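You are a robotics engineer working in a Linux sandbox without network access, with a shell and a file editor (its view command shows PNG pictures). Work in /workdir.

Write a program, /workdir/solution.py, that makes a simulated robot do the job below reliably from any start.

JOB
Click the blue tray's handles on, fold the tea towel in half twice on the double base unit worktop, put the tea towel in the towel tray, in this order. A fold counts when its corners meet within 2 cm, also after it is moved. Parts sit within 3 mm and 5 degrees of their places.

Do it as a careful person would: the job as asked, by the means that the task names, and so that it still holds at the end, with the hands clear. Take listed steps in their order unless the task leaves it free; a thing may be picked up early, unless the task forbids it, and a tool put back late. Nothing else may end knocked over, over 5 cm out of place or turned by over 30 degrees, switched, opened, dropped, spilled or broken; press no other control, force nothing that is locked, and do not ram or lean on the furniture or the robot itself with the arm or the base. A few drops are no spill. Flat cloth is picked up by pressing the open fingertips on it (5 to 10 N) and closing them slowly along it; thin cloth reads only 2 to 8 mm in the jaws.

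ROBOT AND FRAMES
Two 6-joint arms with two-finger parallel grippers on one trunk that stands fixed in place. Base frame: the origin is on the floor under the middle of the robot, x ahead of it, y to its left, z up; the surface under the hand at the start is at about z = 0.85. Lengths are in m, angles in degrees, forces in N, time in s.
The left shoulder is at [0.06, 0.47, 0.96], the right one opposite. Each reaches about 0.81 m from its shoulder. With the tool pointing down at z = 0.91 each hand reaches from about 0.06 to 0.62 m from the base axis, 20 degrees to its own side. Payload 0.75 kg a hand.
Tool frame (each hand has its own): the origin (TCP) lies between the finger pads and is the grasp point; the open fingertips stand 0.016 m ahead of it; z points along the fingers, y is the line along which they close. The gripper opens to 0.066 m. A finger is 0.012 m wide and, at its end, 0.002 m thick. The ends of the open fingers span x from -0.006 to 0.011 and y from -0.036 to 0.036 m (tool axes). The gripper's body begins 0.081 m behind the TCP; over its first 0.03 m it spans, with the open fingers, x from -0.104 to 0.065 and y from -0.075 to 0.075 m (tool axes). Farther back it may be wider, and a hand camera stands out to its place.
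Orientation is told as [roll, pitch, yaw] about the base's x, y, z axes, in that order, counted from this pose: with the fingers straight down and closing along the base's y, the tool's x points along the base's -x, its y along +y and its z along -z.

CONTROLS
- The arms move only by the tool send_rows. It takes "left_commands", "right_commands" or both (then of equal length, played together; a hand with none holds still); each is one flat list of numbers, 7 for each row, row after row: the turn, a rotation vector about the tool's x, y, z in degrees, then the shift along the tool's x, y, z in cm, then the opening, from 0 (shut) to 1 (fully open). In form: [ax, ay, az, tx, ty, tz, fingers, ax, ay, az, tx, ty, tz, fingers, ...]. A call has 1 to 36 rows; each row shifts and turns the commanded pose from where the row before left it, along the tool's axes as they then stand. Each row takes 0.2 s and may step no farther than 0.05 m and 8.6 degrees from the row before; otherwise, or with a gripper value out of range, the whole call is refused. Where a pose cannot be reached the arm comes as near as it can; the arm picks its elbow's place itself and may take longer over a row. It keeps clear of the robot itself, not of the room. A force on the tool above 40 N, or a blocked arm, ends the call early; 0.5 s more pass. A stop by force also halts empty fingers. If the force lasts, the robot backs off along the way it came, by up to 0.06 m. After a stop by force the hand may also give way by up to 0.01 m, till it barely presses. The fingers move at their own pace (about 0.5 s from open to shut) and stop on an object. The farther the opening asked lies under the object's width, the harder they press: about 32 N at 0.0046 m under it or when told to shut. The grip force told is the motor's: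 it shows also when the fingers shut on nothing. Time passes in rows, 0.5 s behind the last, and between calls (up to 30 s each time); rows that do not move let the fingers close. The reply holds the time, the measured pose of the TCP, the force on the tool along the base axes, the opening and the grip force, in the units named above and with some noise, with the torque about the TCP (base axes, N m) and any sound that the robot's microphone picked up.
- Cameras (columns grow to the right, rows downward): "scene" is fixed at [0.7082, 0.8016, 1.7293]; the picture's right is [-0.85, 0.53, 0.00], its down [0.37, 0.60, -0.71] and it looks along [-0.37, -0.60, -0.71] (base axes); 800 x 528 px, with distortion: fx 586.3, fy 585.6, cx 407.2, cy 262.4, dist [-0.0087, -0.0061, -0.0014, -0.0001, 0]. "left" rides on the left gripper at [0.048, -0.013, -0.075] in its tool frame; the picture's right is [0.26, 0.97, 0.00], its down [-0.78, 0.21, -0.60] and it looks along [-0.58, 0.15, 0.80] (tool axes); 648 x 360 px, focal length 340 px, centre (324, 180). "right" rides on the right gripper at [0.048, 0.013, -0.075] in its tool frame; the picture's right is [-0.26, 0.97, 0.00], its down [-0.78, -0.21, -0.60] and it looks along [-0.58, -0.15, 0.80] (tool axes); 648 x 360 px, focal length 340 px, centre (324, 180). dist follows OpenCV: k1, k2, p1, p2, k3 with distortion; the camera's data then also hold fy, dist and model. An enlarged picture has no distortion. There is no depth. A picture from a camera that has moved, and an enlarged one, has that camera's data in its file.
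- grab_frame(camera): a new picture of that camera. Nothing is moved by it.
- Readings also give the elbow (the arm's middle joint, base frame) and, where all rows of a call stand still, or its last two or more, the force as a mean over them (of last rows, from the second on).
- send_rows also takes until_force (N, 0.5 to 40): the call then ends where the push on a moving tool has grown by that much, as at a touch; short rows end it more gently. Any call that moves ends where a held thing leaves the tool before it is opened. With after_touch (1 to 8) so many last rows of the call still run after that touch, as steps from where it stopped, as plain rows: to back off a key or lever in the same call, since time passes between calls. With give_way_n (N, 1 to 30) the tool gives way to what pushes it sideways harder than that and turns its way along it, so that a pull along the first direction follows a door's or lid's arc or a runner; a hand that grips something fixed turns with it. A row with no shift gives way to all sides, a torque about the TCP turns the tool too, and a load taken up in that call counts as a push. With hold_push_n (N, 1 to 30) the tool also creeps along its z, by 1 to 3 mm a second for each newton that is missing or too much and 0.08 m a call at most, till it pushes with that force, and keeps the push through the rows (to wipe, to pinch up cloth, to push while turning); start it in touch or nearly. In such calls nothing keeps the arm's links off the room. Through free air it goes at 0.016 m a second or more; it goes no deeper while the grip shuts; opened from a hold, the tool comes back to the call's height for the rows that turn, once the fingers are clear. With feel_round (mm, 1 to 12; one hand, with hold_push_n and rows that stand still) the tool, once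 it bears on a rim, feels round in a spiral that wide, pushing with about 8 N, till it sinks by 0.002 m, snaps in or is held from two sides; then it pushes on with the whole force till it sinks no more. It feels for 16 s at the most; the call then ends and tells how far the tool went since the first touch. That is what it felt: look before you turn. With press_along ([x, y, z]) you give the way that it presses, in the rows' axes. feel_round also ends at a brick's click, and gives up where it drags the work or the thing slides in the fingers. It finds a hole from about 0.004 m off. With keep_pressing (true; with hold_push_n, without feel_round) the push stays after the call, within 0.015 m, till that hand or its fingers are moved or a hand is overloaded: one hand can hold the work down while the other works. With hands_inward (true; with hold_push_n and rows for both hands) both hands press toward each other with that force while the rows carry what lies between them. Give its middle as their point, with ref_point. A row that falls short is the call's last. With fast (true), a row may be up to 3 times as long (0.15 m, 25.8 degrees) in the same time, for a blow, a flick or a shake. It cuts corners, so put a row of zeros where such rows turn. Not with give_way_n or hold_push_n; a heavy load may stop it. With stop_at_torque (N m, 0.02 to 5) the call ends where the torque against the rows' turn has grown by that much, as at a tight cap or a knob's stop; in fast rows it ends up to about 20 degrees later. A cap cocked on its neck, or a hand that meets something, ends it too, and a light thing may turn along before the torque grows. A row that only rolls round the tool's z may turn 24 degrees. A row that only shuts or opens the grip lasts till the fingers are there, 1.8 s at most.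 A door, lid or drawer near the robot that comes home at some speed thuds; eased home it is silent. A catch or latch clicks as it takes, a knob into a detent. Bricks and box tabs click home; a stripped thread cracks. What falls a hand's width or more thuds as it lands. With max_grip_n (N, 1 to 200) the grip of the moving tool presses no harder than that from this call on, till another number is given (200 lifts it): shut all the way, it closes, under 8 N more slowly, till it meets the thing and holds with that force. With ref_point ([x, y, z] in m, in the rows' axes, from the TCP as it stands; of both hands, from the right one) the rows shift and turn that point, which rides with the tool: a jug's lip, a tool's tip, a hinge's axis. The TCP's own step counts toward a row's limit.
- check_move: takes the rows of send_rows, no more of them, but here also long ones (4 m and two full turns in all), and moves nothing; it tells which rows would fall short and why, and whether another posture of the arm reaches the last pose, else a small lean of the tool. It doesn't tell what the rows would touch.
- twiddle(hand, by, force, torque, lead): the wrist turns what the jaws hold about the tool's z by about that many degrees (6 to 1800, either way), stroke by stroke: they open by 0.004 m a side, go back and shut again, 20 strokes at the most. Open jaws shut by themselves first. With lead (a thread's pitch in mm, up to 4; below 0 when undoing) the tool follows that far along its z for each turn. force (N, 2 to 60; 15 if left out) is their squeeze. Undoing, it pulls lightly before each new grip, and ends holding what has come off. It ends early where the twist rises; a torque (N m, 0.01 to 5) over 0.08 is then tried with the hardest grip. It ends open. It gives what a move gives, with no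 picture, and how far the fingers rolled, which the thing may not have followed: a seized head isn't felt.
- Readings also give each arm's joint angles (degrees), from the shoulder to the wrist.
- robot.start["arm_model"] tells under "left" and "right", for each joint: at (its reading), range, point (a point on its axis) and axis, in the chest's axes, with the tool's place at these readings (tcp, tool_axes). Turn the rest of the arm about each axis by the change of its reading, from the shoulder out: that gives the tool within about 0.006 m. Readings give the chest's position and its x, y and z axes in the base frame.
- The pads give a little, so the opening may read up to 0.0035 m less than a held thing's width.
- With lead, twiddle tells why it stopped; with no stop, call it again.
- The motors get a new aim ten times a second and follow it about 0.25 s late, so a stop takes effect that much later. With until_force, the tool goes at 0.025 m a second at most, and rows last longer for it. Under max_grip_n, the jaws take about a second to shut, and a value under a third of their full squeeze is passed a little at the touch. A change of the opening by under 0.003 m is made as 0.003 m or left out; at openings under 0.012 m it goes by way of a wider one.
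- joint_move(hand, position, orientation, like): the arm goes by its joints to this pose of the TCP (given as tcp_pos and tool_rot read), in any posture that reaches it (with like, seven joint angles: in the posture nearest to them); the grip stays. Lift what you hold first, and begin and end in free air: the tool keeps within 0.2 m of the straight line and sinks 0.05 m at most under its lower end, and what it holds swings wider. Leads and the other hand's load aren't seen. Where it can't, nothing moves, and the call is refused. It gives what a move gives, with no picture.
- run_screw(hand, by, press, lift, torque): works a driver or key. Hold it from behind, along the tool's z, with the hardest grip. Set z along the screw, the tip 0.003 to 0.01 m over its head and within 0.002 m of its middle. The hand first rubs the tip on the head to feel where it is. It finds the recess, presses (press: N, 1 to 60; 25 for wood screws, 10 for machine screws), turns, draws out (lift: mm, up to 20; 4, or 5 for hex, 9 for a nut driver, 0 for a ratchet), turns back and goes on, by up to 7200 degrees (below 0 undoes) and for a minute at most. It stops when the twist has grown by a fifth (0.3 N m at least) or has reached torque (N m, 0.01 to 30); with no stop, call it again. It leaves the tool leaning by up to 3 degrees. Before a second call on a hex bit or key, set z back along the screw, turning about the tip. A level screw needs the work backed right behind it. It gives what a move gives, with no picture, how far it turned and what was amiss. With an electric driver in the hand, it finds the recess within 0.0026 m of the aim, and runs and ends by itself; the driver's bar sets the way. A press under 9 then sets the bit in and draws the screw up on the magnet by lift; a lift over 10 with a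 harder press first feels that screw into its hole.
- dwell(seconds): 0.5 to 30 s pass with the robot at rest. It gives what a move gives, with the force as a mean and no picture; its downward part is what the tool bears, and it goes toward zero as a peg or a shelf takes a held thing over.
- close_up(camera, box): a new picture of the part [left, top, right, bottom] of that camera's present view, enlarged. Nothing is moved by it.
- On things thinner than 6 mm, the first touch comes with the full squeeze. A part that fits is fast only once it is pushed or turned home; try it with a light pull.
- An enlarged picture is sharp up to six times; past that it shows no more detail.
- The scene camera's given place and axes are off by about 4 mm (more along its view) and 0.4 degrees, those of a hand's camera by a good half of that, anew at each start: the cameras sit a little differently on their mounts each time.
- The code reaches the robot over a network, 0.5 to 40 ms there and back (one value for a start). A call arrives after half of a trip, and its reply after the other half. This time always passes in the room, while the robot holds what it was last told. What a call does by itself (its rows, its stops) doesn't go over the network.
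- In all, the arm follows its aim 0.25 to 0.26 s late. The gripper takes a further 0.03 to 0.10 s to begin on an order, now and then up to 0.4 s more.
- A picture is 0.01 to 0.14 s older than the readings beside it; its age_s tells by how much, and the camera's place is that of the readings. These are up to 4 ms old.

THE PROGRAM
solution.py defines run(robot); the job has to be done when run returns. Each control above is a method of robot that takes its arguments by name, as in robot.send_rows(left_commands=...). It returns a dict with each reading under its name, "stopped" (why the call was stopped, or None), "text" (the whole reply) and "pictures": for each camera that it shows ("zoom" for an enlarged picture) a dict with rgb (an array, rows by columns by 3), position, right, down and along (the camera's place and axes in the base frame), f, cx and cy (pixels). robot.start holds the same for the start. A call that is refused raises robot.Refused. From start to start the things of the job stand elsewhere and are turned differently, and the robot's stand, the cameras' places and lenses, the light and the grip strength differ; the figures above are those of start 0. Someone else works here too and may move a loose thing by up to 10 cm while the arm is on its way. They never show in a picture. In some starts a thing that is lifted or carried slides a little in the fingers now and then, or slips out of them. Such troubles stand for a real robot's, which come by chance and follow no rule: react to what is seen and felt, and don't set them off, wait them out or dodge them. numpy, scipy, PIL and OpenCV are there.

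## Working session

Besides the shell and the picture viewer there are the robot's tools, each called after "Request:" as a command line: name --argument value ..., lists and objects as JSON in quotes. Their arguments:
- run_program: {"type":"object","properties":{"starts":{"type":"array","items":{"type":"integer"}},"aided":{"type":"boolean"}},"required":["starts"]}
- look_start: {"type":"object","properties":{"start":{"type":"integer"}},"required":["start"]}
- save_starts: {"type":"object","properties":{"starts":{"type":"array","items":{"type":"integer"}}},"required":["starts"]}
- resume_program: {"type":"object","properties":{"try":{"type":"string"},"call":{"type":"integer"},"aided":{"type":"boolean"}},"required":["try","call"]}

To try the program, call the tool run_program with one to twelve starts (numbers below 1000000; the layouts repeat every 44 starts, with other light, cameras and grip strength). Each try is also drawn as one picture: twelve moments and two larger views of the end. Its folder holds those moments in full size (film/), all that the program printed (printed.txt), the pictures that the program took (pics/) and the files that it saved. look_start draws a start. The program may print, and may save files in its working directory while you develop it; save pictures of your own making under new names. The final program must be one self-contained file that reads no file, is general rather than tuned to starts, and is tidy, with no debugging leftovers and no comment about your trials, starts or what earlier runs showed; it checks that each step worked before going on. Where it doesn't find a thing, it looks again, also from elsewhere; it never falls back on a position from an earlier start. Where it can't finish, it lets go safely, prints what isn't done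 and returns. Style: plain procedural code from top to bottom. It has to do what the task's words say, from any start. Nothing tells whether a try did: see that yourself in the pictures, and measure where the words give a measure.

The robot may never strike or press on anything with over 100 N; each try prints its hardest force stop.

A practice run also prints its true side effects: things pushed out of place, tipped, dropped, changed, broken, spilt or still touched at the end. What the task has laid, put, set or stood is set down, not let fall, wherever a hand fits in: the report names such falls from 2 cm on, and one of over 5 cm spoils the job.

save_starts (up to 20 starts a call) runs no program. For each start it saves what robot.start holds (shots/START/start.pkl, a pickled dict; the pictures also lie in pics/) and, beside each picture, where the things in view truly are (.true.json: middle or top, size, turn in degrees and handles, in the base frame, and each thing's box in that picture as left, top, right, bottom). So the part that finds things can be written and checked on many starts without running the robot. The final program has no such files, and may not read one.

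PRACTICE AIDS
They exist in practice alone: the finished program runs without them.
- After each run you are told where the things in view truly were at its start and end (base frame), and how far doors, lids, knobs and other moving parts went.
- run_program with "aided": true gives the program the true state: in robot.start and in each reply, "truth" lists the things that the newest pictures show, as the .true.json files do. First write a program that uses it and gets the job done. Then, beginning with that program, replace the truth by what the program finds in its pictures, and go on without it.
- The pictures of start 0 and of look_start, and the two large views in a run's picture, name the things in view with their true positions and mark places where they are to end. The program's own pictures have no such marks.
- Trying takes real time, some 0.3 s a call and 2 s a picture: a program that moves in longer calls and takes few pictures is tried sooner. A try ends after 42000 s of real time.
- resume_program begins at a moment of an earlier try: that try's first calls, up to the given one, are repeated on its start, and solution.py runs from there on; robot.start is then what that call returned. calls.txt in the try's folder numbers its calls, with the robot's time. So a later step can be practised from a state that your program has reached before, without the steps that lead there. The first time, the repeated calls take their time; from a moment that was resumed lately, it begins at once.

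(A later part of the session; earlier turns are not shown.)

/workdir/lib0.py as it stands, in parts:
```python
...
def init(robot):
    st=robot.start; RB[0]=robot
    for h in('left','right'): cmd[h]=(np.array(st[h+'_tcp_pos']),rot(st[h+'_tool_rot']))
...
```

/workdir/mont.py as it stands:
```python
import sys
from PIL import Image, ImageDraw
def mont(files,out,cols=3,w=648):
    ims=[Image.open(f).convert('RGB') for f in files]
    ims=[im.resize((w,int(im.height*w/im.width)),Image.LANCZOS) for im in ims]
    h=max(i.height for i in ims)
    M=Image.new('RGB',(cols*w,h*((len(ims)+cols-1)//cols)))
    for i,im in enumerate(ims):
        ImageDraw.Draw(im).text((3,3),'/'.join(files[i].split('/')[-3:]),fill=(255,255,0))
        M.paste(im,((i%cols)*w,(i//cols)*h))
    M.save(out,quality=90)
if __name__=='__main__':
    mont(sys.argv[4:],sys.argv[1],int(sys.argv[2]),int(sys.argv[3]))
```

View /workdir/v/m.jpg

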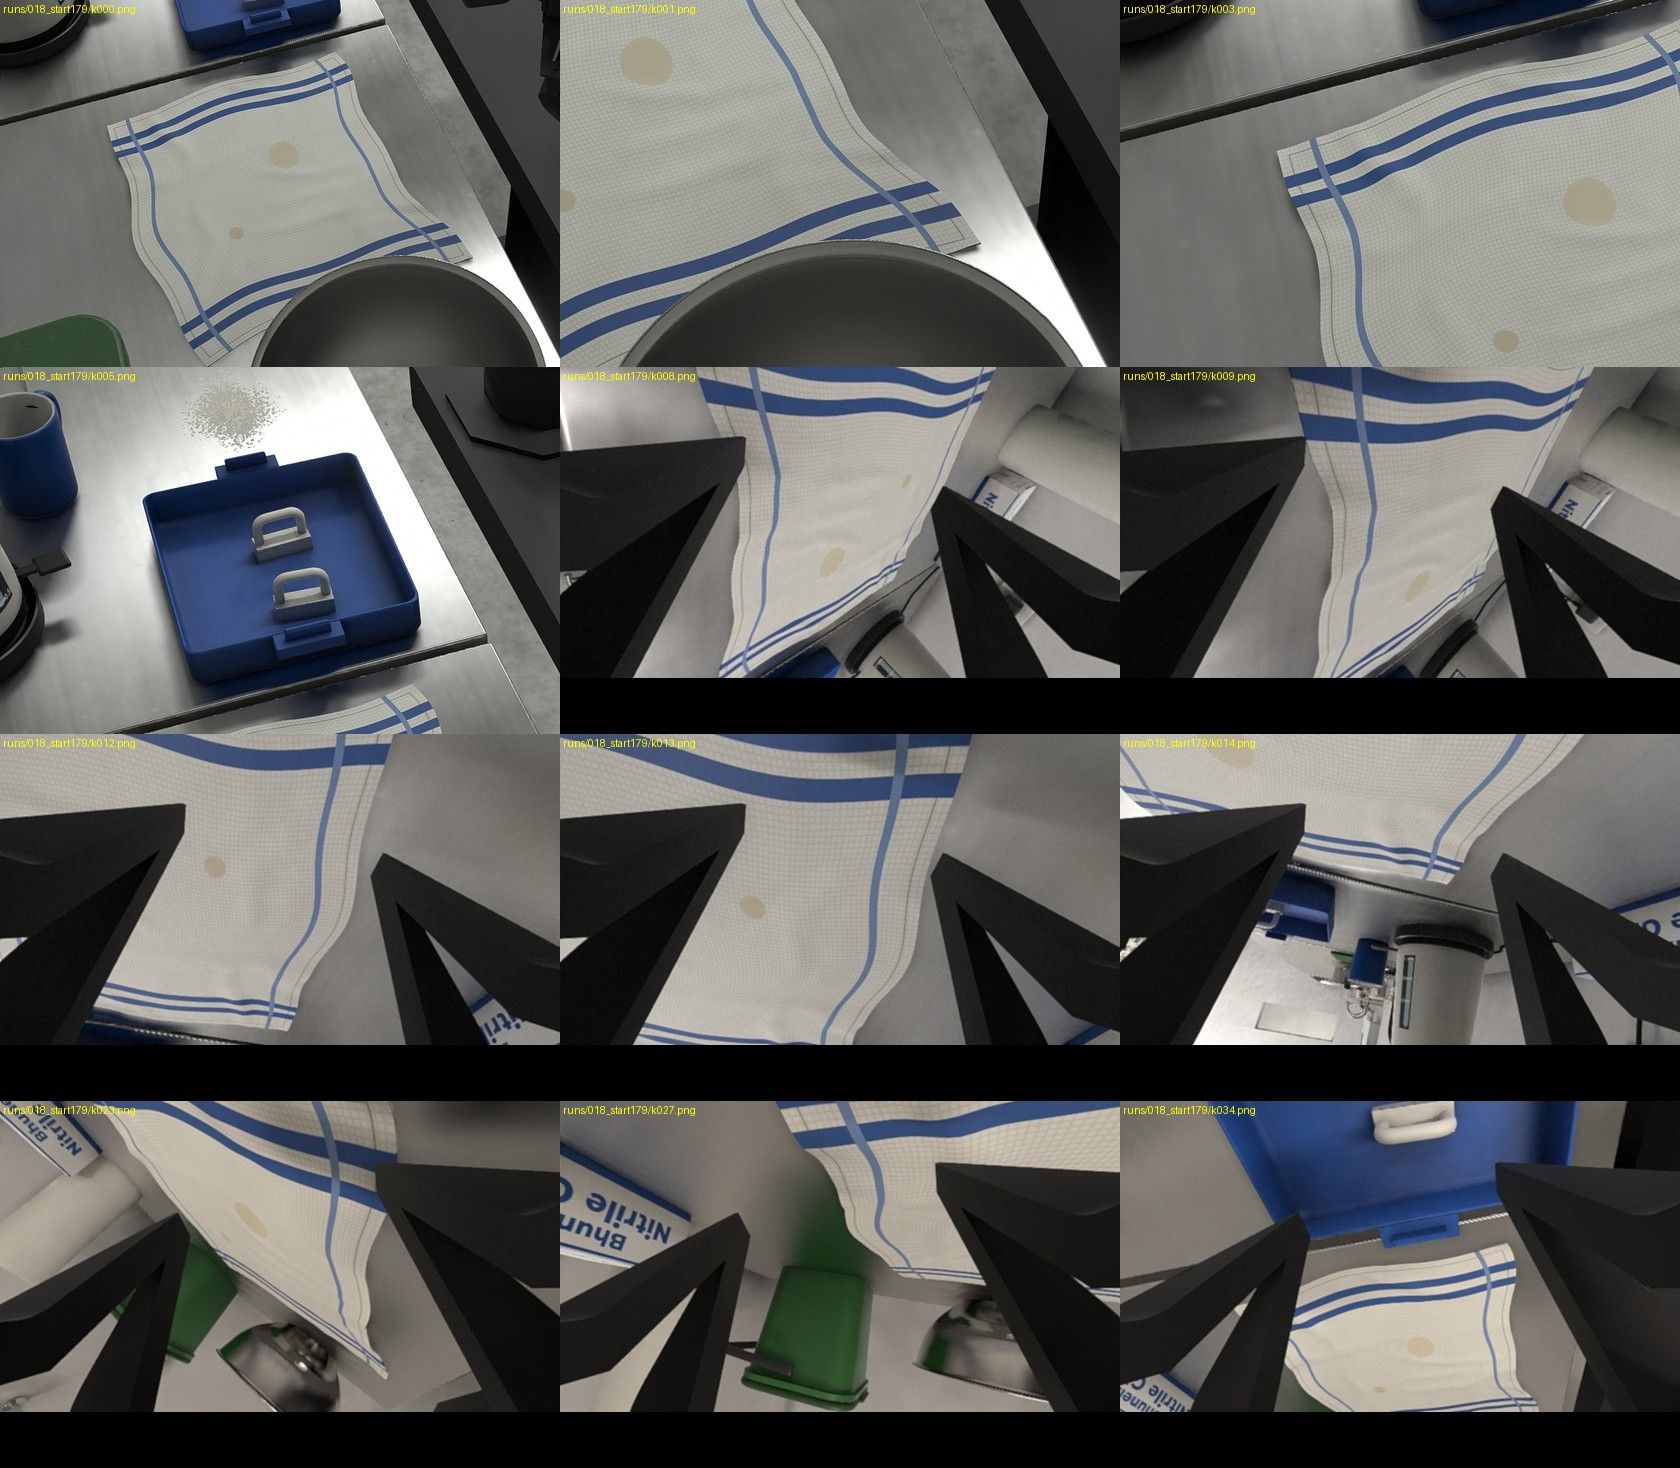

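```bash
cd /workdir; cat > kp.py <<'EOF'
import pickle, cv2, numpy as np, glob
def load(d):
    model, K = pickle.load(open(d + '/kept.pkl', 'rb'))
    for i, k in enumerate(K):
        k['pic']['rgb'] = cv2.imread('%s/k%03d.png' % (d, i))[..., ::-1].copy()
        for n in ('position', 'right', 'down', 'along'): k['pic'][n] = np.array(k['pic'][n], float)
    return model, K
def proj(pic, P):
    d = np.asarray(P, float) - pic['position']; z = d @ pic['along']
    return np.stack([pic['cx'] + pic['f'] * (d @ pic['right']) / z, pic['cy'] + pic['f'] * (d @ pic['down']) / z], -1)
def tr(k, name): return [t for t in k['truth'] if t['name'] == name]
EOF
cat > tmpl.py <<'EOF'
from kp import *
ims=[]
for d in sorted(glob.glob('runs/018_start*')):
    _,K=load(d); k=K[0]; c=np.array(tr(k,'tea towel')[0]['own_corners'])
    mid=c.mean(0); u=(c[0]+c[3]-c[1]-c[2]); u[2]=0; u/=np.linalg.norm(u); n=np.cross(u,[0,0,1])
    print(d,k['pic']['position'],np.round(np.c_[(c-mid)@n,(c-mid)@u]*1000,1).tolist())
    a,b=np.meshgrid(np.arange(-210,210,0.5)/1000,np.arange(-200,200,0.5)/1000)
    P=np.r_[mid[:2],0.852]-a[...,None]*u-b[...,None]*n
    uv=proj(k['pic'],P).astype(np.float32)
    im=cv2.remap(k['pic']['rgb'],uv[...,0],uv[...,1],cv2.INTER_CUBIC)
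    cv2.imwrite('v/t%d.png'%len(ims),im[...,::-1]); ims.append(im)
EOF
python3 tmpl.py; python3 mont.py v/m.jpg 3 560 v/t[0-5].png
```

```text
runs/018_start0 [0.7082 0.8016 1.7293] [[-150.4, 189.8], [-150.4, -173.2], [150.4, -190.3], [150.4, 173.7]]
runs/018_start132 [ 0.5403 -0.7544  1.6241] [[-150.4, 189.8], [-150.4, -173.2], [150.4, -190.3], [150.4, 173.7]]
runs/018_start179 [0.5391 0.8058 1.7557] [[-150.1, 190.3], [-149.6, -173.7], [149.6, -190.2], [150.1, 173.6]]
runs/018_start241 [-0.2232 -0.3859  1.6627] [[-150.5, 189.4], [-149.5, -173.6], [149.5, -189.4], [150.5, 173.6]]
runs/018_start4 [ 0.0867 -0.7293  2.0681] [[-150.3, 190.0], [-150.3, -173.6], [150.3, -190.0], [150.3, 173.6]]
runs/018_start58 [ 0.5686 -0.7057  1.6484] [[-150.3, 190.1], [-149.8, -173.8], [149.8, -190.0], [150.3, 173.8]]
```

View /workdir/v/m.jpg

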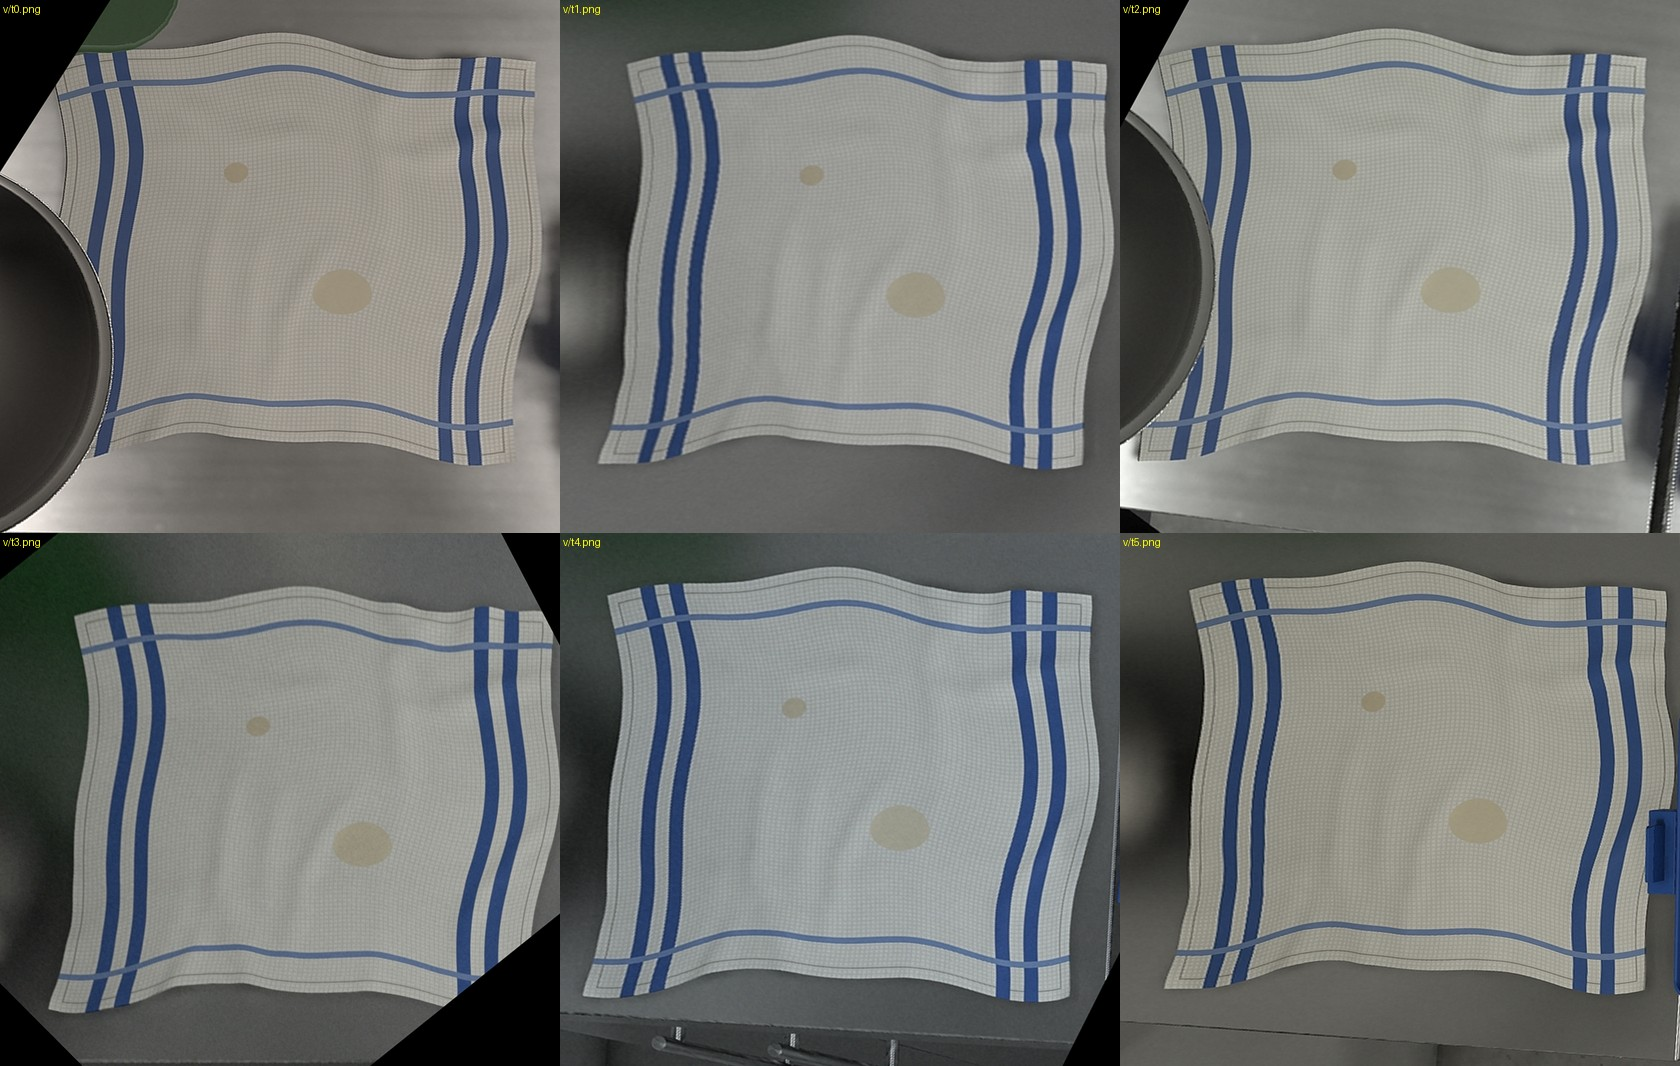

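```bash
cd /workdir; cat > tmpl2.py <<'EOF'
from kp import *
from scipy.interpolate import CubicSpline
from scipy.optimize import least_squares
from scipy.ndimage import map_coordinates, gaussian_filter
np.set_printoptions(precision=1,suppress=True,linewidth=200)
im=cv2.imread('v/t4.png')[...,::-1].astype(float)
B=gaussian_filter((im[...,2]-im[...,0])/(im[...,2]+im[...,0]+30),1); G=gaussian_filter(im.mean(2),1)
topx=lambda p:np.stack([(200-p[...,0])*2,(210-p[...,1])*2])
N=9; S=np.linspace(0,1,N)
C=np.array([[-150.2,190],[-150,-173.5],[150,-190],[150.2,173.6]])  # NL NR FR FL
def cloth(u,v,E):
    # u: left to right, v: near to far
    near,far,left,right=[CubicSpline(S,e) for e in E]
    u,v=np.broadcast_arrays(u,v)
    P=((1-u)*(1-v))[...,None]*C[0]+(u*(1-v))[...,None]*C[1]+(u*v)[...,None]*C[2]+((1-u)*v)[...,None]*C[3]
    return P+np.stack([(1-v)*near(u)+v*far(u),(1-u)*left(v)+u*right(v)],-1)
def unpack(x):
    E=np.zeros((4,N));E[:,1:-1]=x[:4*(N-2)].reshape(4,-1);return E,x[4*(N-2):]
def tf(P,r):
    c,s=np.cos(r[2]/300),np.sin(r[2]/300)
    return (P@np.array([[c,s],[-s,c]]))*(1+r[3:5]/300)+r[:2]
x=np.r_[[4,16,18,17,16,9,0],[4,5,13,20,12,2,0],[-5,-6,-4,-4,-7,-12,-9],[-2,-7,-12,-14,-9,-3,-2],[3,-3,0,0,0],[30,52,311,333,27,274]].astype(float)
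t=np.linspace(0.03,0.97,60)
def lines(x):
    E,r=unpack(x);L=[]
    for a in r[5:9]:L.append((cloth(a/363,t,E),(0,1),11))
    for a in r[9:11]:L.append((cloth(0.18+0.64*t,a/301,E),(1,0),4.5))
    for a in r[9:11]:L.append((cloth(np.array([0.02,0.04,0.05,0.95,0.96,0.98]),a/301,E),(1,0),4.5))
    L+=[(cloth(0,t,E),(0,1),0),(cloth(1,t,E),(0,-1),0),(cloth(0.18+0.64*t,0,E),(-1,0),0),(cloth(0.18+0.64*t,1,E),(1,0),0)]
    e=np.array([0.015,0.03,0.045,0.113,0.887,0.955,0.97,0.985]);L+=[(cloth(e,0,E),(-1,0),0),(cloth(e,1,E),(1,0),0)]
    return [(tf(P,r),np.array(n),w) for P,n,w in L]
for it in range(8):
    T=[];d=np.arange(-7,7.01,0.1)*(1 if it<4 else .4)
    for P,n,w in lines(x):
        Q=P[:,None]+d[:,None]*n
        f=lambda I,o:map_coordinates(I,topx(Q+o*n),order=1)
        if w: s=f(B,-w/2+.7)-f(B,-w/2-.7)+f(B,w/2-.7)-f(B,w/2+.7)
        else: s=f(G,-.7)-f(G,.7)
        T.append(Q[np.arange(len(P)),s.argmax(1)])
    res=lambda x:np.concatenate([(P-Q)@n for (P,n,w),Q in zip(lines(x),T)])
    x=least_squares(res,x,loss='soft_l1',f_scale=0.5).x
    print(it,np.std(res(x)),[round(float(np.std((P-Q)@n)),1) for (P,n,w),Q in zip(lines(x),T)])
E,r=unpack(x);print(E,r)
out=cv2.imread('v/t4.png');out=cv2.resize(out,None,fx=1.5,fy=1.5)
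for P,n,w in lines(x):
    for o in ((-w/2,w/2) if w else (0,)):
        for p in topx(P+o*n).T: cv2.circle(out,(int(p[1]*1.5),int(p[0]*1.5)),1,(0,0,255),-1)
for p in topx(tf(C,r)).T: cv2.circle(out,(int(p[1]*1.5),int(p[0]*1.5)),3,(0,255,0),-1)
cv2.imwrite('v/m.jpg',out)
EOF
python3 tmpl2.py
```

```text
0 1.6741695804330197 [0.2, 0.8, 2.5, 2.2, 0.6, 0.5, 0.8, 0.2, 1.0, 3.7, 0.5, 0.4, 0.7, 1.0]
1 1.6330435386732467 [0.2, 0.7, 3.4, 2.4, 0.5, 0.5, 0.4, 0.4, 1.0, 2.7, 0.4, 0.4, 0.7, 0.7]
2 1.6535151935916654 [0.2, 0.7, 3.3, 2.0, 0.5, 0.6, 0.5, 0.4, 1.0, 3.1, 0.4, 0.5, 1.4, 0.6]
3 0.7333707830023892 [0.8, 0.6, 0.9, 0.9, 0.5, 0.6, 0.4, 0.5, 0.9, 1.0, 0.4, 0.4, 0.5, 0.3]
4 0.6328145348105119 [0.2, 0.6, 0.9, 0.5, 0.6, 0.6, 0.5, 0.5, 0.8, 0.9, 0.5, 0.4, 0.7, 0.3]
5 0.6357867266347298 [0.2, 0.6, 0.9, 0.5, 0.6, 0.6, 0.5, 0.5, 0.9, 0.9, 0.5, 0.4, 0.7, 0.4]
6 0.6354595977314492 [0.2, 0.6, 0.9, 0.5, 0.6, 0.6, 0.5, 0.5, 0.9, 0.9, 0.5, 0.4, 0.7, 0.4]
7 0.635451338884532 [0.2, 0.6, 0.9, 0.5, 0.6, 0.6, 0.5, 0.5, 0.9, 0.9, 0.5, 0.4, 0.7, 0.4]
[[  0.    1.   15.4  18.9  12.1  12.9   7.   -5.8   0. ]
 [  0.   10.5  11.5  17.9  23.2  11.5   2.4   3.9   0. ]
 [  0.   -9.8 -13.6 -11.7 -11.5 -16.5 -19.1 -12.6   0. ]
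 [  0.    3.6   3.5  -4.8 -12.1  -9.8  -2.    1.6   0. ]] [  3.    1.7   1.3  -2.6   3.1  31.6  53.5 310.5 332.3  27.9 274. ]
```

View /workdir/v/m.jpg

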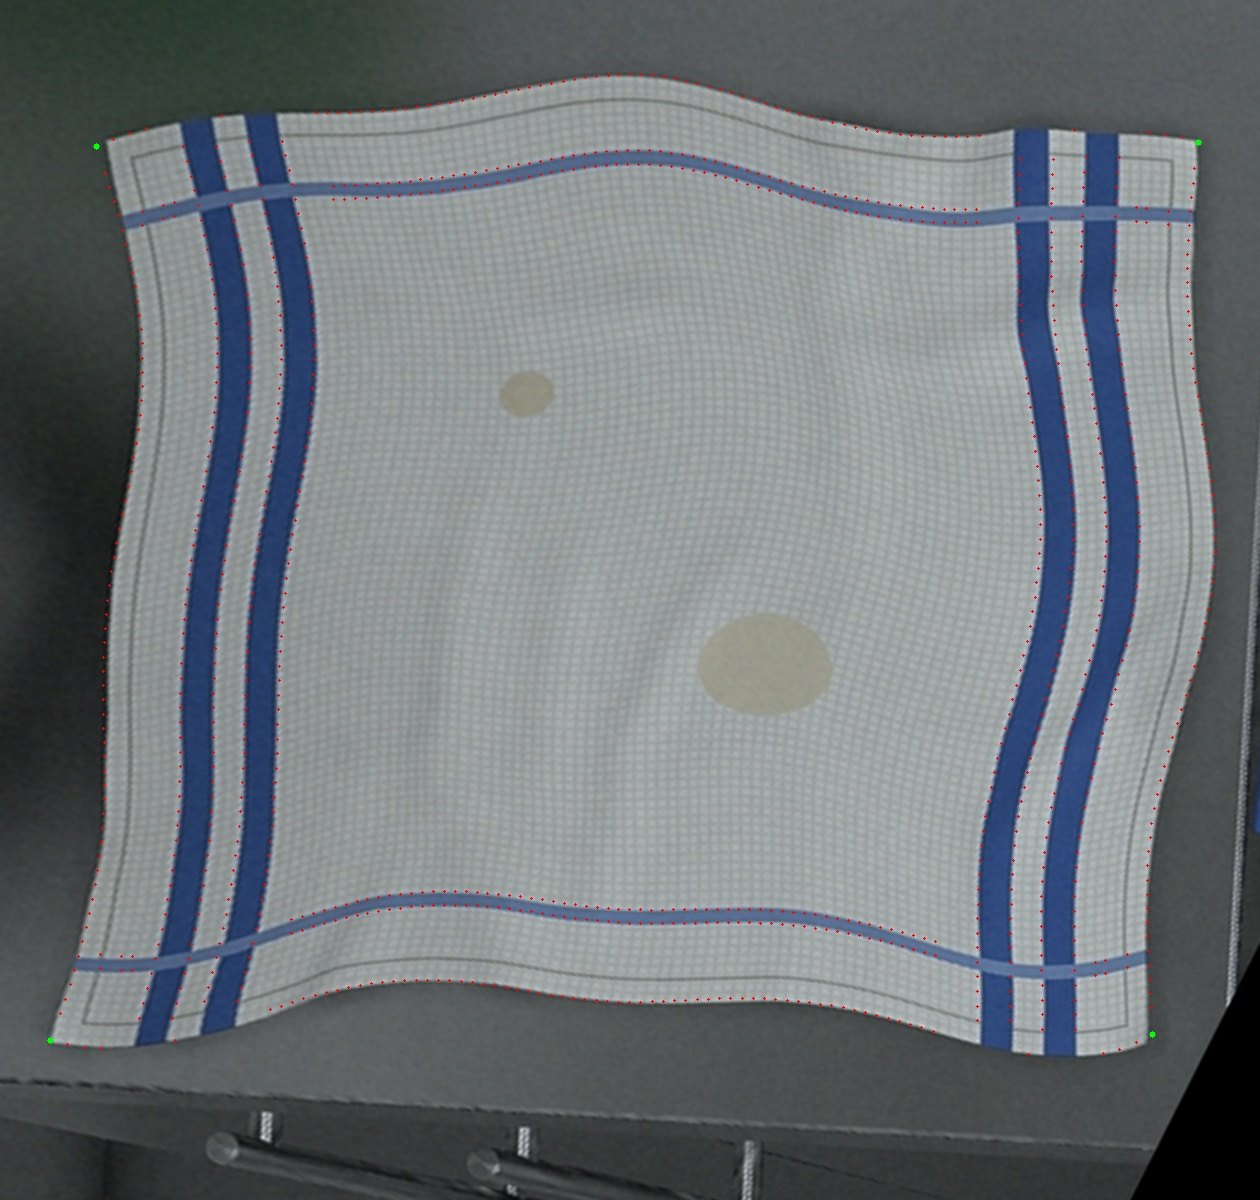

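```bash
cd /workdir; cat > tmpl3.py <<'EOF'
from kp import *
from scipy.interpolate import CubicSpline
from scipy.optimize import least_squares
from scipy.ndimage import map_coordinates, gaussian_filter
np.set_printoptions(precision=1,suppress=True,linewidth=200)
ids=[4,1,5,2]; init={4:[3,1.7,1.3],1:[2,-5,0],5:[7,-2,0],2:[7,8,0]}
IM={}
for i in ids:
    im=cv2.imread('v/t%d.png'%i)[...,::-1].astype(float)
    IM[i]=gaussian_filter((im[...,2]-im[...,0])/(im[...,2]+im[...,0]+30),1),gaussian_filter(im.mean(2),1)
topx=lambda p:np.stack([(200-p[...,0])*2,(210-p[...,1])*2])
N=11; S=np.linspace(0,1,N)
C=np.array([[-150.2,190],[-150,-173.5],[150,-190],[150.2,173.6]])
def cloth(u,v,E):
    near,far,left,right=[CubicSpline(S,e) for e in E]
    u,v=np.broadcast_arrays(u,v)
    P=((1-u)*(1-v))[...,None]*C[0]+(u*(1-v))[...,None]*C[1]+(u*v)[...,None]*C[2]+((1-u)*v)[...,None]*C[3]
    return P+np.stack([(1-v)*near(u)+v*far(u),(1-u)*left(v)+u*right(v)],-1)
def unpack(x):
    E=np.zeros((4,N));n=4*(N-2);E[:,1:-1]=x[:n].reshape(4,-1);return E,x[n:n+6],x[n+6:].reshape(-1,6)
def tf(P,r):
    c,s=np.cos(r[2]/300),np.sin(r[2]/300)
    return (P@np.array([[1+r[3]/300,r[5]/300],[r[5]/300,1+r[4]/300]])@np.array([[c,s],[-s,c]]))+r[:2]
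E0=np.array([[0,1,15.4,18.9,12.1,12.9,7,-5.8,0],[0,10.5,11.5,17.9,23.2,11.5,2.4,3.9,0],[0,-9.8,-13.6,-11.7,-11.5,-16.5,-19.1,-12.6,0],[0,3.6,3.5,-4.8,-12.1,-9.8,-2,1.6,0]])
x=np.r_[np.array([CubicSpline(np.linspace(0,1,9),e)(S[1:-1]) for e in E0]).ravel(),[31.6,53.5,310.5,332.3,27.9,274],np.concatenate([np.r_[init[i],0,0,0] for i in ids])]
t=np.linspace(0.01,0.99,60); te=np.r_[0.005,0.01,0.015,0.02,0.03,0.04,t[3:-3],0.96,0.97,0.98,0.985,0.99,0.995]
def lines(x):
    E,r,_=unpack(x);L=[]
    for a in r[:4]:L.append((cloth(a/363,t,E),(0,1),11))
    for a in r[4:]:L.append((cloth(np.r_[0.01,0.02,0.04,0.05,0.118,0.18+0.64*t,0.885,0.95,0.96,0.98,0.99],a/301,E),(1,0),4.5))
    e=np.r_[0.005,0.01,0.015,0.02,0.03,0.045,0.118,0.18+0.64*t,0.887,0.955,0.97,0.98,0.985,0.99,0.995]
    L+=[(cloth(0,te,E),(0,1),0),(cloth(1,te,E),(0,-1),0),(cloth(e,0,E),(-1,0),0),(cloth(e,1,E),(1,0),0)]
    return [(P,np.array(n),w) for P,n,w in L]
for it in range(9):
    T={};d=np.arange(-7,7.01,0.1)*(1.2 if it<4 else .4)
    for i,r in zip(ids,unpack(x)[2]):
      B,G=IM[i]
      for j,(P,n,w) in enumerate(lines(x)):
        Q=tf(P,r)[:,None]+d[:,None]*n
        f=lambda I,o:map_coordinates(I,topx(Q+o*n),order=1)
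        if w: s=f(B,-w/2+.7)-f(B,-w/2-.7)+f(B,w/2-.7)-f(B,w/2+.7)
        else: s=(f(G,-.7)-f(G,.7))/100
        T[i,j]=Q[np.arange(len(P)),s.argmax(1)],(s.max(1)>0.12)*(i!=2 or w>0)
    def res(x):
        L=lines(x);R=unpack(x)[2]
        return np.concatenate([(tf(P,r)-T[i,j][0])@n*T[i,j][1] for i,r in zip(ids,R) for j,(P,n,w) in enumerate(L)]+[R[:,3:].ravel()*0.3,R[:,3:].mean(0)*5])
    x=least_squares(res,x,loss='soft_l1',f_scale=0.5).x
    print(it,np.std(res(x)),np.median(np.abs(res(x))))
E,r,R=unpack(x);print(np.round(E).astype(int).tolist(),r,R)
out=cv2.imread('v/t4.png');out=cv2.resize(out,None,fx=1.5,fy=1.5)
for P,n,w in lines(x):
    for o in ((-w/2,w/2) if w else (0,)):
        for p in topx(tf(P,R[0])+o*n).T: cv2.circle(out,(int(p[1]*1.5),int(p[0]*1.5)),1,(0,0,255),-1)
print((topx(tf(C,R[0])).T[:,::-1]*1.5))
EOF
python3 tmpl3.py
```

```text
0 1.7232054930811715 0.343779745113153
1 1.2360259344556621 0.3241895300084252
2 1.2394601928012547 0.34324279116538037
3 1.2245144086129869 0.35776514755258404
4 0.9022528697734213 0.32301960829511245
5 0.9031401359201143 0.32240187994570135
6 0.900914445662898 0.3190609699646245
7 0.9001940440323231 0.3197902034410447
8 0.9006876303766901 0.3203455310408003
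[[0, 0, 11, 20, 19, 14, 14, 14, 4, -4, 0], [0, 8, 11, 11, 18, 22, 14, 3, 1, 3, 0], [0, -7, -12, -12, -9, -10, -14, -18, -16, -8, 0], [0, 1, 3, -1, -8, -14, -13, -7, -1, 0, 0]] [ 31.6  53.5 311.6 332.9  28.1 274.2] [[  2.5   2.    0.3   0.6  -0.1   0. ]
 [  2.2 -10.5  -0.9  -0.8  -2.9  -0.6]
 [  7.5  -0.5   3.   -2.1  18.1   0.8]
 [  6.1   9.3   0.    1.6   0.9  -0.2]]
[[  54.6 1044.4]
 [1144.7 1042.9]
 [1193.2  141.1]
 [ 102.8  141.4]]
```

```bash
cd /workdir; sed -i 's/ids=\[4,1,5,2\]/ids=[4,1,2]/' tmpl3.py; python3 tmpl3.py | tail -9; python3 - <<'EOF'
import pickle
n=0
for s in range(44):
    st=pickle.load(open(f'/workdir/shots/{s}/start.pkl','rb'))
    for c,p in st['pictures'].items():
        if s<3 or (c!='scene' and 'dist' in p): print(s,c,{k:v for k,v in p.items() if k not in('rgb','position','right','down','along')},p['rgb'].shape)
EOF
cat vis.py | head -120
```

```text
7 0.6533416474646343 0.32035532583951465
8 0.6528991120331856 0.3212643642330235
[[0, 0, 11, 21, 18, 14, 14, 13, 3, -4, 0], [0, 8, 11, 12, 19, 22, 14, 3, 1, 4, 0], [0, -7, -12, -12, -10, -10, -14, -18, -16, -9, 0], [0, 1, 3, -1, -8, -14, -12, -6, -1, 0, 0]] [ 31.6  53.5 310.9 332.5  28.1 274.2] [[  2.6   1.8   0.5   0.1   0.6   0.1]
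 [  2.3 -10.8  -0.6  -1.3  -2.2  -0.4]
 [  6.2   8.9   0.4   1.1   1.9  -0.2]]
[[  54.5 1044. ]
 [1147.1 1041.7]
 [1194.9  141.2]
 [ 102.   142.3]]
0 scene {'f': 586.3, 'cx': 407.2, 'cy': 262.4, 'fy': 585.6, 'dist': array([-0.0087, -0.0061, -0.0014, -0.0001,  0.    ]), 'model': 'radial', 'age_s': 0.043} (528, 800, 3)
0 right {'f': 339.7, 'cx': 324.0, 'cy': 180.0, 'age_s': 0.03} (360, 648, 3)
0 left {'f': 339.7, 'cx': 324.0, 'cy': 180.0, 'age_s': 0.02} (360, 648, 3)
1 scene {'f': 525.9, 'cx': 407.2, 'cy': 262.4, 'fy': 525.3, 'dist': array([-0.0087, -0.0061, -0.0014, -0.0001,  0.    ]), 'model': 'radial', 'age_s': 0.065} (528, 800, 3)
1 right {'f': 339.7, 'cx': 324.0, 'cy': 180.0, 'age_s': 0.044} (360, 648, 3)
1 left {'f': 339.7, 'cx': 324.0, 'cy': 180.0, 'age_s': 0.046} (360, 648, 3)
2 scene {'f': 666.6, 'cx': 407.2, 'cy': 262.4, 'fy': 665.8, 'dist': array([-0.0087, -0.0061, -0.0014, -0.0001,  0.    ]), 'model': 'radial', 'age_s': 0.093} (528, 800, 3)
2 right {'f': 339.7, 'cx': 324.0, 'cy': 180.0, 'age_s': 0.04} (360, 648, 3)
2 left {'f': 339.7, 'cx': 324.0, 'cy': 180.0, 'age_s': 0.035} (360, 648, 3)
import numpy as np, cv2, json
from PIL import Image
from scipy.spatial.transform import Rotation as Rot
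from scipy.ndimage import map_coordinates
def load(path):
    j=json.load(open(path[:-4]+'.json'))
    p={k:(np.array(v) if isinstance(v,list) else v) for k,v in j.items()}
    p['rgb']=np.array(Image.open(path).convert('RGB'));return p
def T(R,p):
    M=np.eye(4);M[:3,:3]=R;M[:3,3]=p;return M
def camT(pic):
    R=np.array([pic['right'],pic['down'],pic['along']]).T
    u,_,v=np.linalg.svd(R)
    return T(u@v,pic['position'])
def Rz(d): return Rot.from_euler('z',d,degrees=True).as_matrix()
def app(M,P): return P@M[:3,:3].T+M[:3,3]
def pix(pic,Pc):
    z=np.maximum(Pc[...,2],1e-3)
    return np.stack([pic['cx']+pic['f']*Pc[...,0]/z,pic['cy']+pic.get('fy',pic['f'])*Pc[...,1]/z],-1)-0.5
def box(x0,x1,y0,y1,z0,z1): return np.array([[x,y,z] for x in(x0,x1) for y in(y0,y1) for z in(z0,z1)])
def rrect(a,b,r,z):
    t=np.linspace(0,np.pi/2,5)
    return np.array([[sx*(a-r+r*np.cos(u)),sy*(b-r+r*np.sin(u)),z] for sx in(1,-1) for sy in(1,-1) for u in t])
def tray_parts(s):
    a,b,r,h,lx,ly,lt,lb,tx,tw,tl,tt,ins=s
    parts=[np.vstack([rrect(a,b,r,h),rrect(a-ins,b-ins,r,0.001)])]
    for g in(1,-1):
        parts.append(box(g*(a-0.002),g*lx,-ly,ly,lb,lt))
        parts.append(np.vstack([box(g*tx-tw,g*tx+tw,-tl,tl,lt,tt-0.003),box(g*tx-tw+0.0015,g*tx+tw-0.0015,-tl+0.0015,tl-0.0015,tt,tt)]))
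    return parts
def handle_parts(s):
    w,l,h,u,top,r,bend=s
    parts=[box(-w,w,-l,l,0,h)]
    zc=top-r
    path=[(u,h)]+[(u-bend+bend*np.cos(t),zc-bend+bend*np.sin(t)) for t in np.linspace(0,np.pi/2,4)]
    path=path+[(-y,z) for y,z in path[::-1]]
    ang=np.r_[0,np.linspace(0,np.pi/2,4),np.linspace(np.pi/2,np.pi,4),np.pi]
    t=np.linspace(0,2*np.pi,12,endpoint=False)
    rings=[np.c_[r*np.sin(t),y+r*np.cos(t)*np.cos(a),z+r*np.cos(t)*np.sin(a)] for (y,z),a in zip(path,ang)]
    return parts+[np.vstack(rings[i:i+2]) for i in range(len(rings)-1)]
def outline(parts,eye,step):
    """returns index triples & weights so that the shape can be varied"""
    allp=np.vstack(parts);z=allp.mean(0)-eye
    if eye[2]>allp[:,2].max()+0.02: z=np.array([0,0,-1.])
    z=z/np.linalg.norm(z);x=np.cross(z,[0.31,0.77,0.1]);x/=np.linalg.norm(x);y=np.cross(z,x)
    fl=lambda P:np.c_[(P-eye)@x,(P-eye)@y]/((P-eye)@z)[:,None]*1000
    hulls=[];off=0
    for p in parts:
        q=fl(p).astype(np.float32);i=cv2.convexHull(q,returnPoints=False)[:,0];hulls.append((i+off,q[i]));off+=len(p)
    A,B,W,K=[],[],[],[]
    for k,(i,q) in enumerate(hulls):
        for a,b in zip(i,np.roll(i,-1)):
            L=np.linalg.norm(allp[a]-allp[b]);n=int(L/step+0.5)
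            if n:A+=[a]*n;B+=[b]*n;W+=list((np.arange(n)+.5)/n);K+=[k]*n
    A,B,W,K=map(np.array,(A,B,W,K))
    P=allp[A]*(1-W[:,None])+allp[B]*W[:,None];Q=fl(P);keep=np.ones(len(P),bool)
    for k,(i,q) in enumerate(hulls):
        e=np.roll(q,-1,0)-q;e/=np.linalg.norm(e,axis=1,keepdims=True)+1e-9
        d=e[None,:,0]*(Q[:,None,1]-q[None,:,1])-e[None,:,1]*(Q[:,None,0]-q[None,:,0])
        keep&=~((d.min(1)>0.0)&(K!=k))
    return A[keep],B[keep],W[keep]
def blueness(c): return (c[...,2]-c[...,0])/(c[...,2]+c[...,0]+25)
def find_edges(pic,uv,n,reach,kind):
    img=pic.setdefault('sm',cv2.GaussianBlur(pic['rgb'].astype(np.float32),(0,0),0.7))
    s=np.arange(-reach-3,reach+3.01,0.5)
    g=(uv[:,None]+s[None,:,None]*n[:,None]).astype(np.float32)
    pr=cv2.remap(img,g[...,0],g[...,1],cv2.INTER_LINEAR,borderMode=cv2.BORDER_REPLICATE)
    inn,out=pr[:,:-12],pr[:,12:]
    gr=np.linalg.norm(pr[:,7:-5]-pr[:,5:-7],axis=2)
    bi,bo=blueness(inn),blueness(out)
    if kind=='tray': ok=(bi>0.3)&(bi-bo>0.15)&(out.max(2)>50)
    else: ok=(bo>0.3)&(bo-bi>0.15)&(inn.max(2)>60)
    pk=np.zeros_like(ok);pk[:,1:-1]=(gr[:,1:-1]>=gr[:,:-2])&(gr[:,1:-1]>gr[:,2:])
    ss=s[6:-6];sc=np.where(ok&pk&(gr>6),np.sqrt(gr)*np.exp(-0.5*(ss/reach)**2),0)
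    k=sc.argmax(1);r=np.arange(len(k));good=sc[r,k]>0;k=np.clip(k,1,len(ss)-2)
    a,b,c=gr[r,k-1],gr[r,k],gr[r,k+1]
    return ss[k]+0.25*(a-c)/np.minimum(a-2*b+c,-1e-6)*good,good
def match(pic,parts,M,reach,kind,step):
    eye=np.linalg.inv(M)[:3,3];A,B,W=outline(parts,eye,step);V=np.vstack(parts)
    P=V[A]*(1-W[:,None])+V[B]*W[:,None];Pc=app(M,P)
    uv=pix(pic,Pc);t=pix(pic,app(M,P+(V[B]-V[A])*0.01))-uv;t/=np.linalg.norm(t,axis=1,keepdims=True)+1e-12
    n=np.c_[t[:,1],-t[:,0]];H,Wd=pic['rgb'].shape[:2]
    ins=(Pc[:,2]>0.02)&(uv[:,0]>3)&(uv[:,0]<Wd-4)&(uv[:,1]>3)&(uv[:,1]<H-4)
    A,B,W,uv,n,P=A[ins],B[ins],W[ins],uv[ins],n[ins],P[ins]
    if not len(A): return A,B,W,uv,n,P
    d,good=find_edges(pic,uv,n,reach,kind)
    return A[good],B[good],W[good],(uv+d[:,None]*n)[good],n[good],P[good]
def fit(pic,parts,M,kind,reaches=(30,20,12,8,5,3,3),sig=(0.1,0.03),step=0.002):
    M0=M.copy();piv=np.vstack(parts).mean(0)
    for reach in reaches:
        A,B,W,q,n,P=match(pic,parts,M,reach,kind,step)
        if len(P)<8: return M,0,9
        for it in range(4):
            Pc=app(M,P);r=((q-pix(pic,Pc))*n).sum(1)
            gp=np.c_[n,-(n*Pc[:,:2]).sum(1)/Pc[:,2]]*pic['f']/Pc[:,2:]
            J=np.c_[np.cross(Pc,gp),gp]
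            sc=max(0.5,reach/6);w=1/(1+(r/sc)**2)/sc**2/4
            D=M@np.linalg.inv(M0);e=np.r_[Rot.from_matrix(D[:3,:3]).as_rotvec(),D[:3,3]]
            Lm=np.diag(np.repeat(1/np.array(sig)**2,3))
            x=np.linalg.solve(J.T@(J*w[:,None])+Lm,J.T@(w*r)-Lm@e)
            M=T(Rot.from_rotvec(x[:3]).as_matrix(),x[3:])@M
    return M,int((np.abs(r)<1.5).sum()),float(np.median(np.abs(r)))
def draw(pic,items,scale=1):
    im=cv2.resize(pic['rgb'],None,fx=scale,fy=scale,interpolation=cv2.INTER_CUBIC)
    for parts,M,col in items:
        A,B,W=outline(parts,np.linalg.inv(M)[:3,3],0.0015);V=np.vstack(parts)
        Pc=app(M,V[A]*(1-W[:,None])+V[B]*W[:,None])
        for u,v in (pix(pic,Pc[Pc[:,2]>0.02])+.5)*scale-.5:
            if abs(u)<5000 and abs(v)<5000: cv2.circle(im,(int(round(u)),int(round(v))),1 if scale>1 else 0,col,-1)
    return im
```

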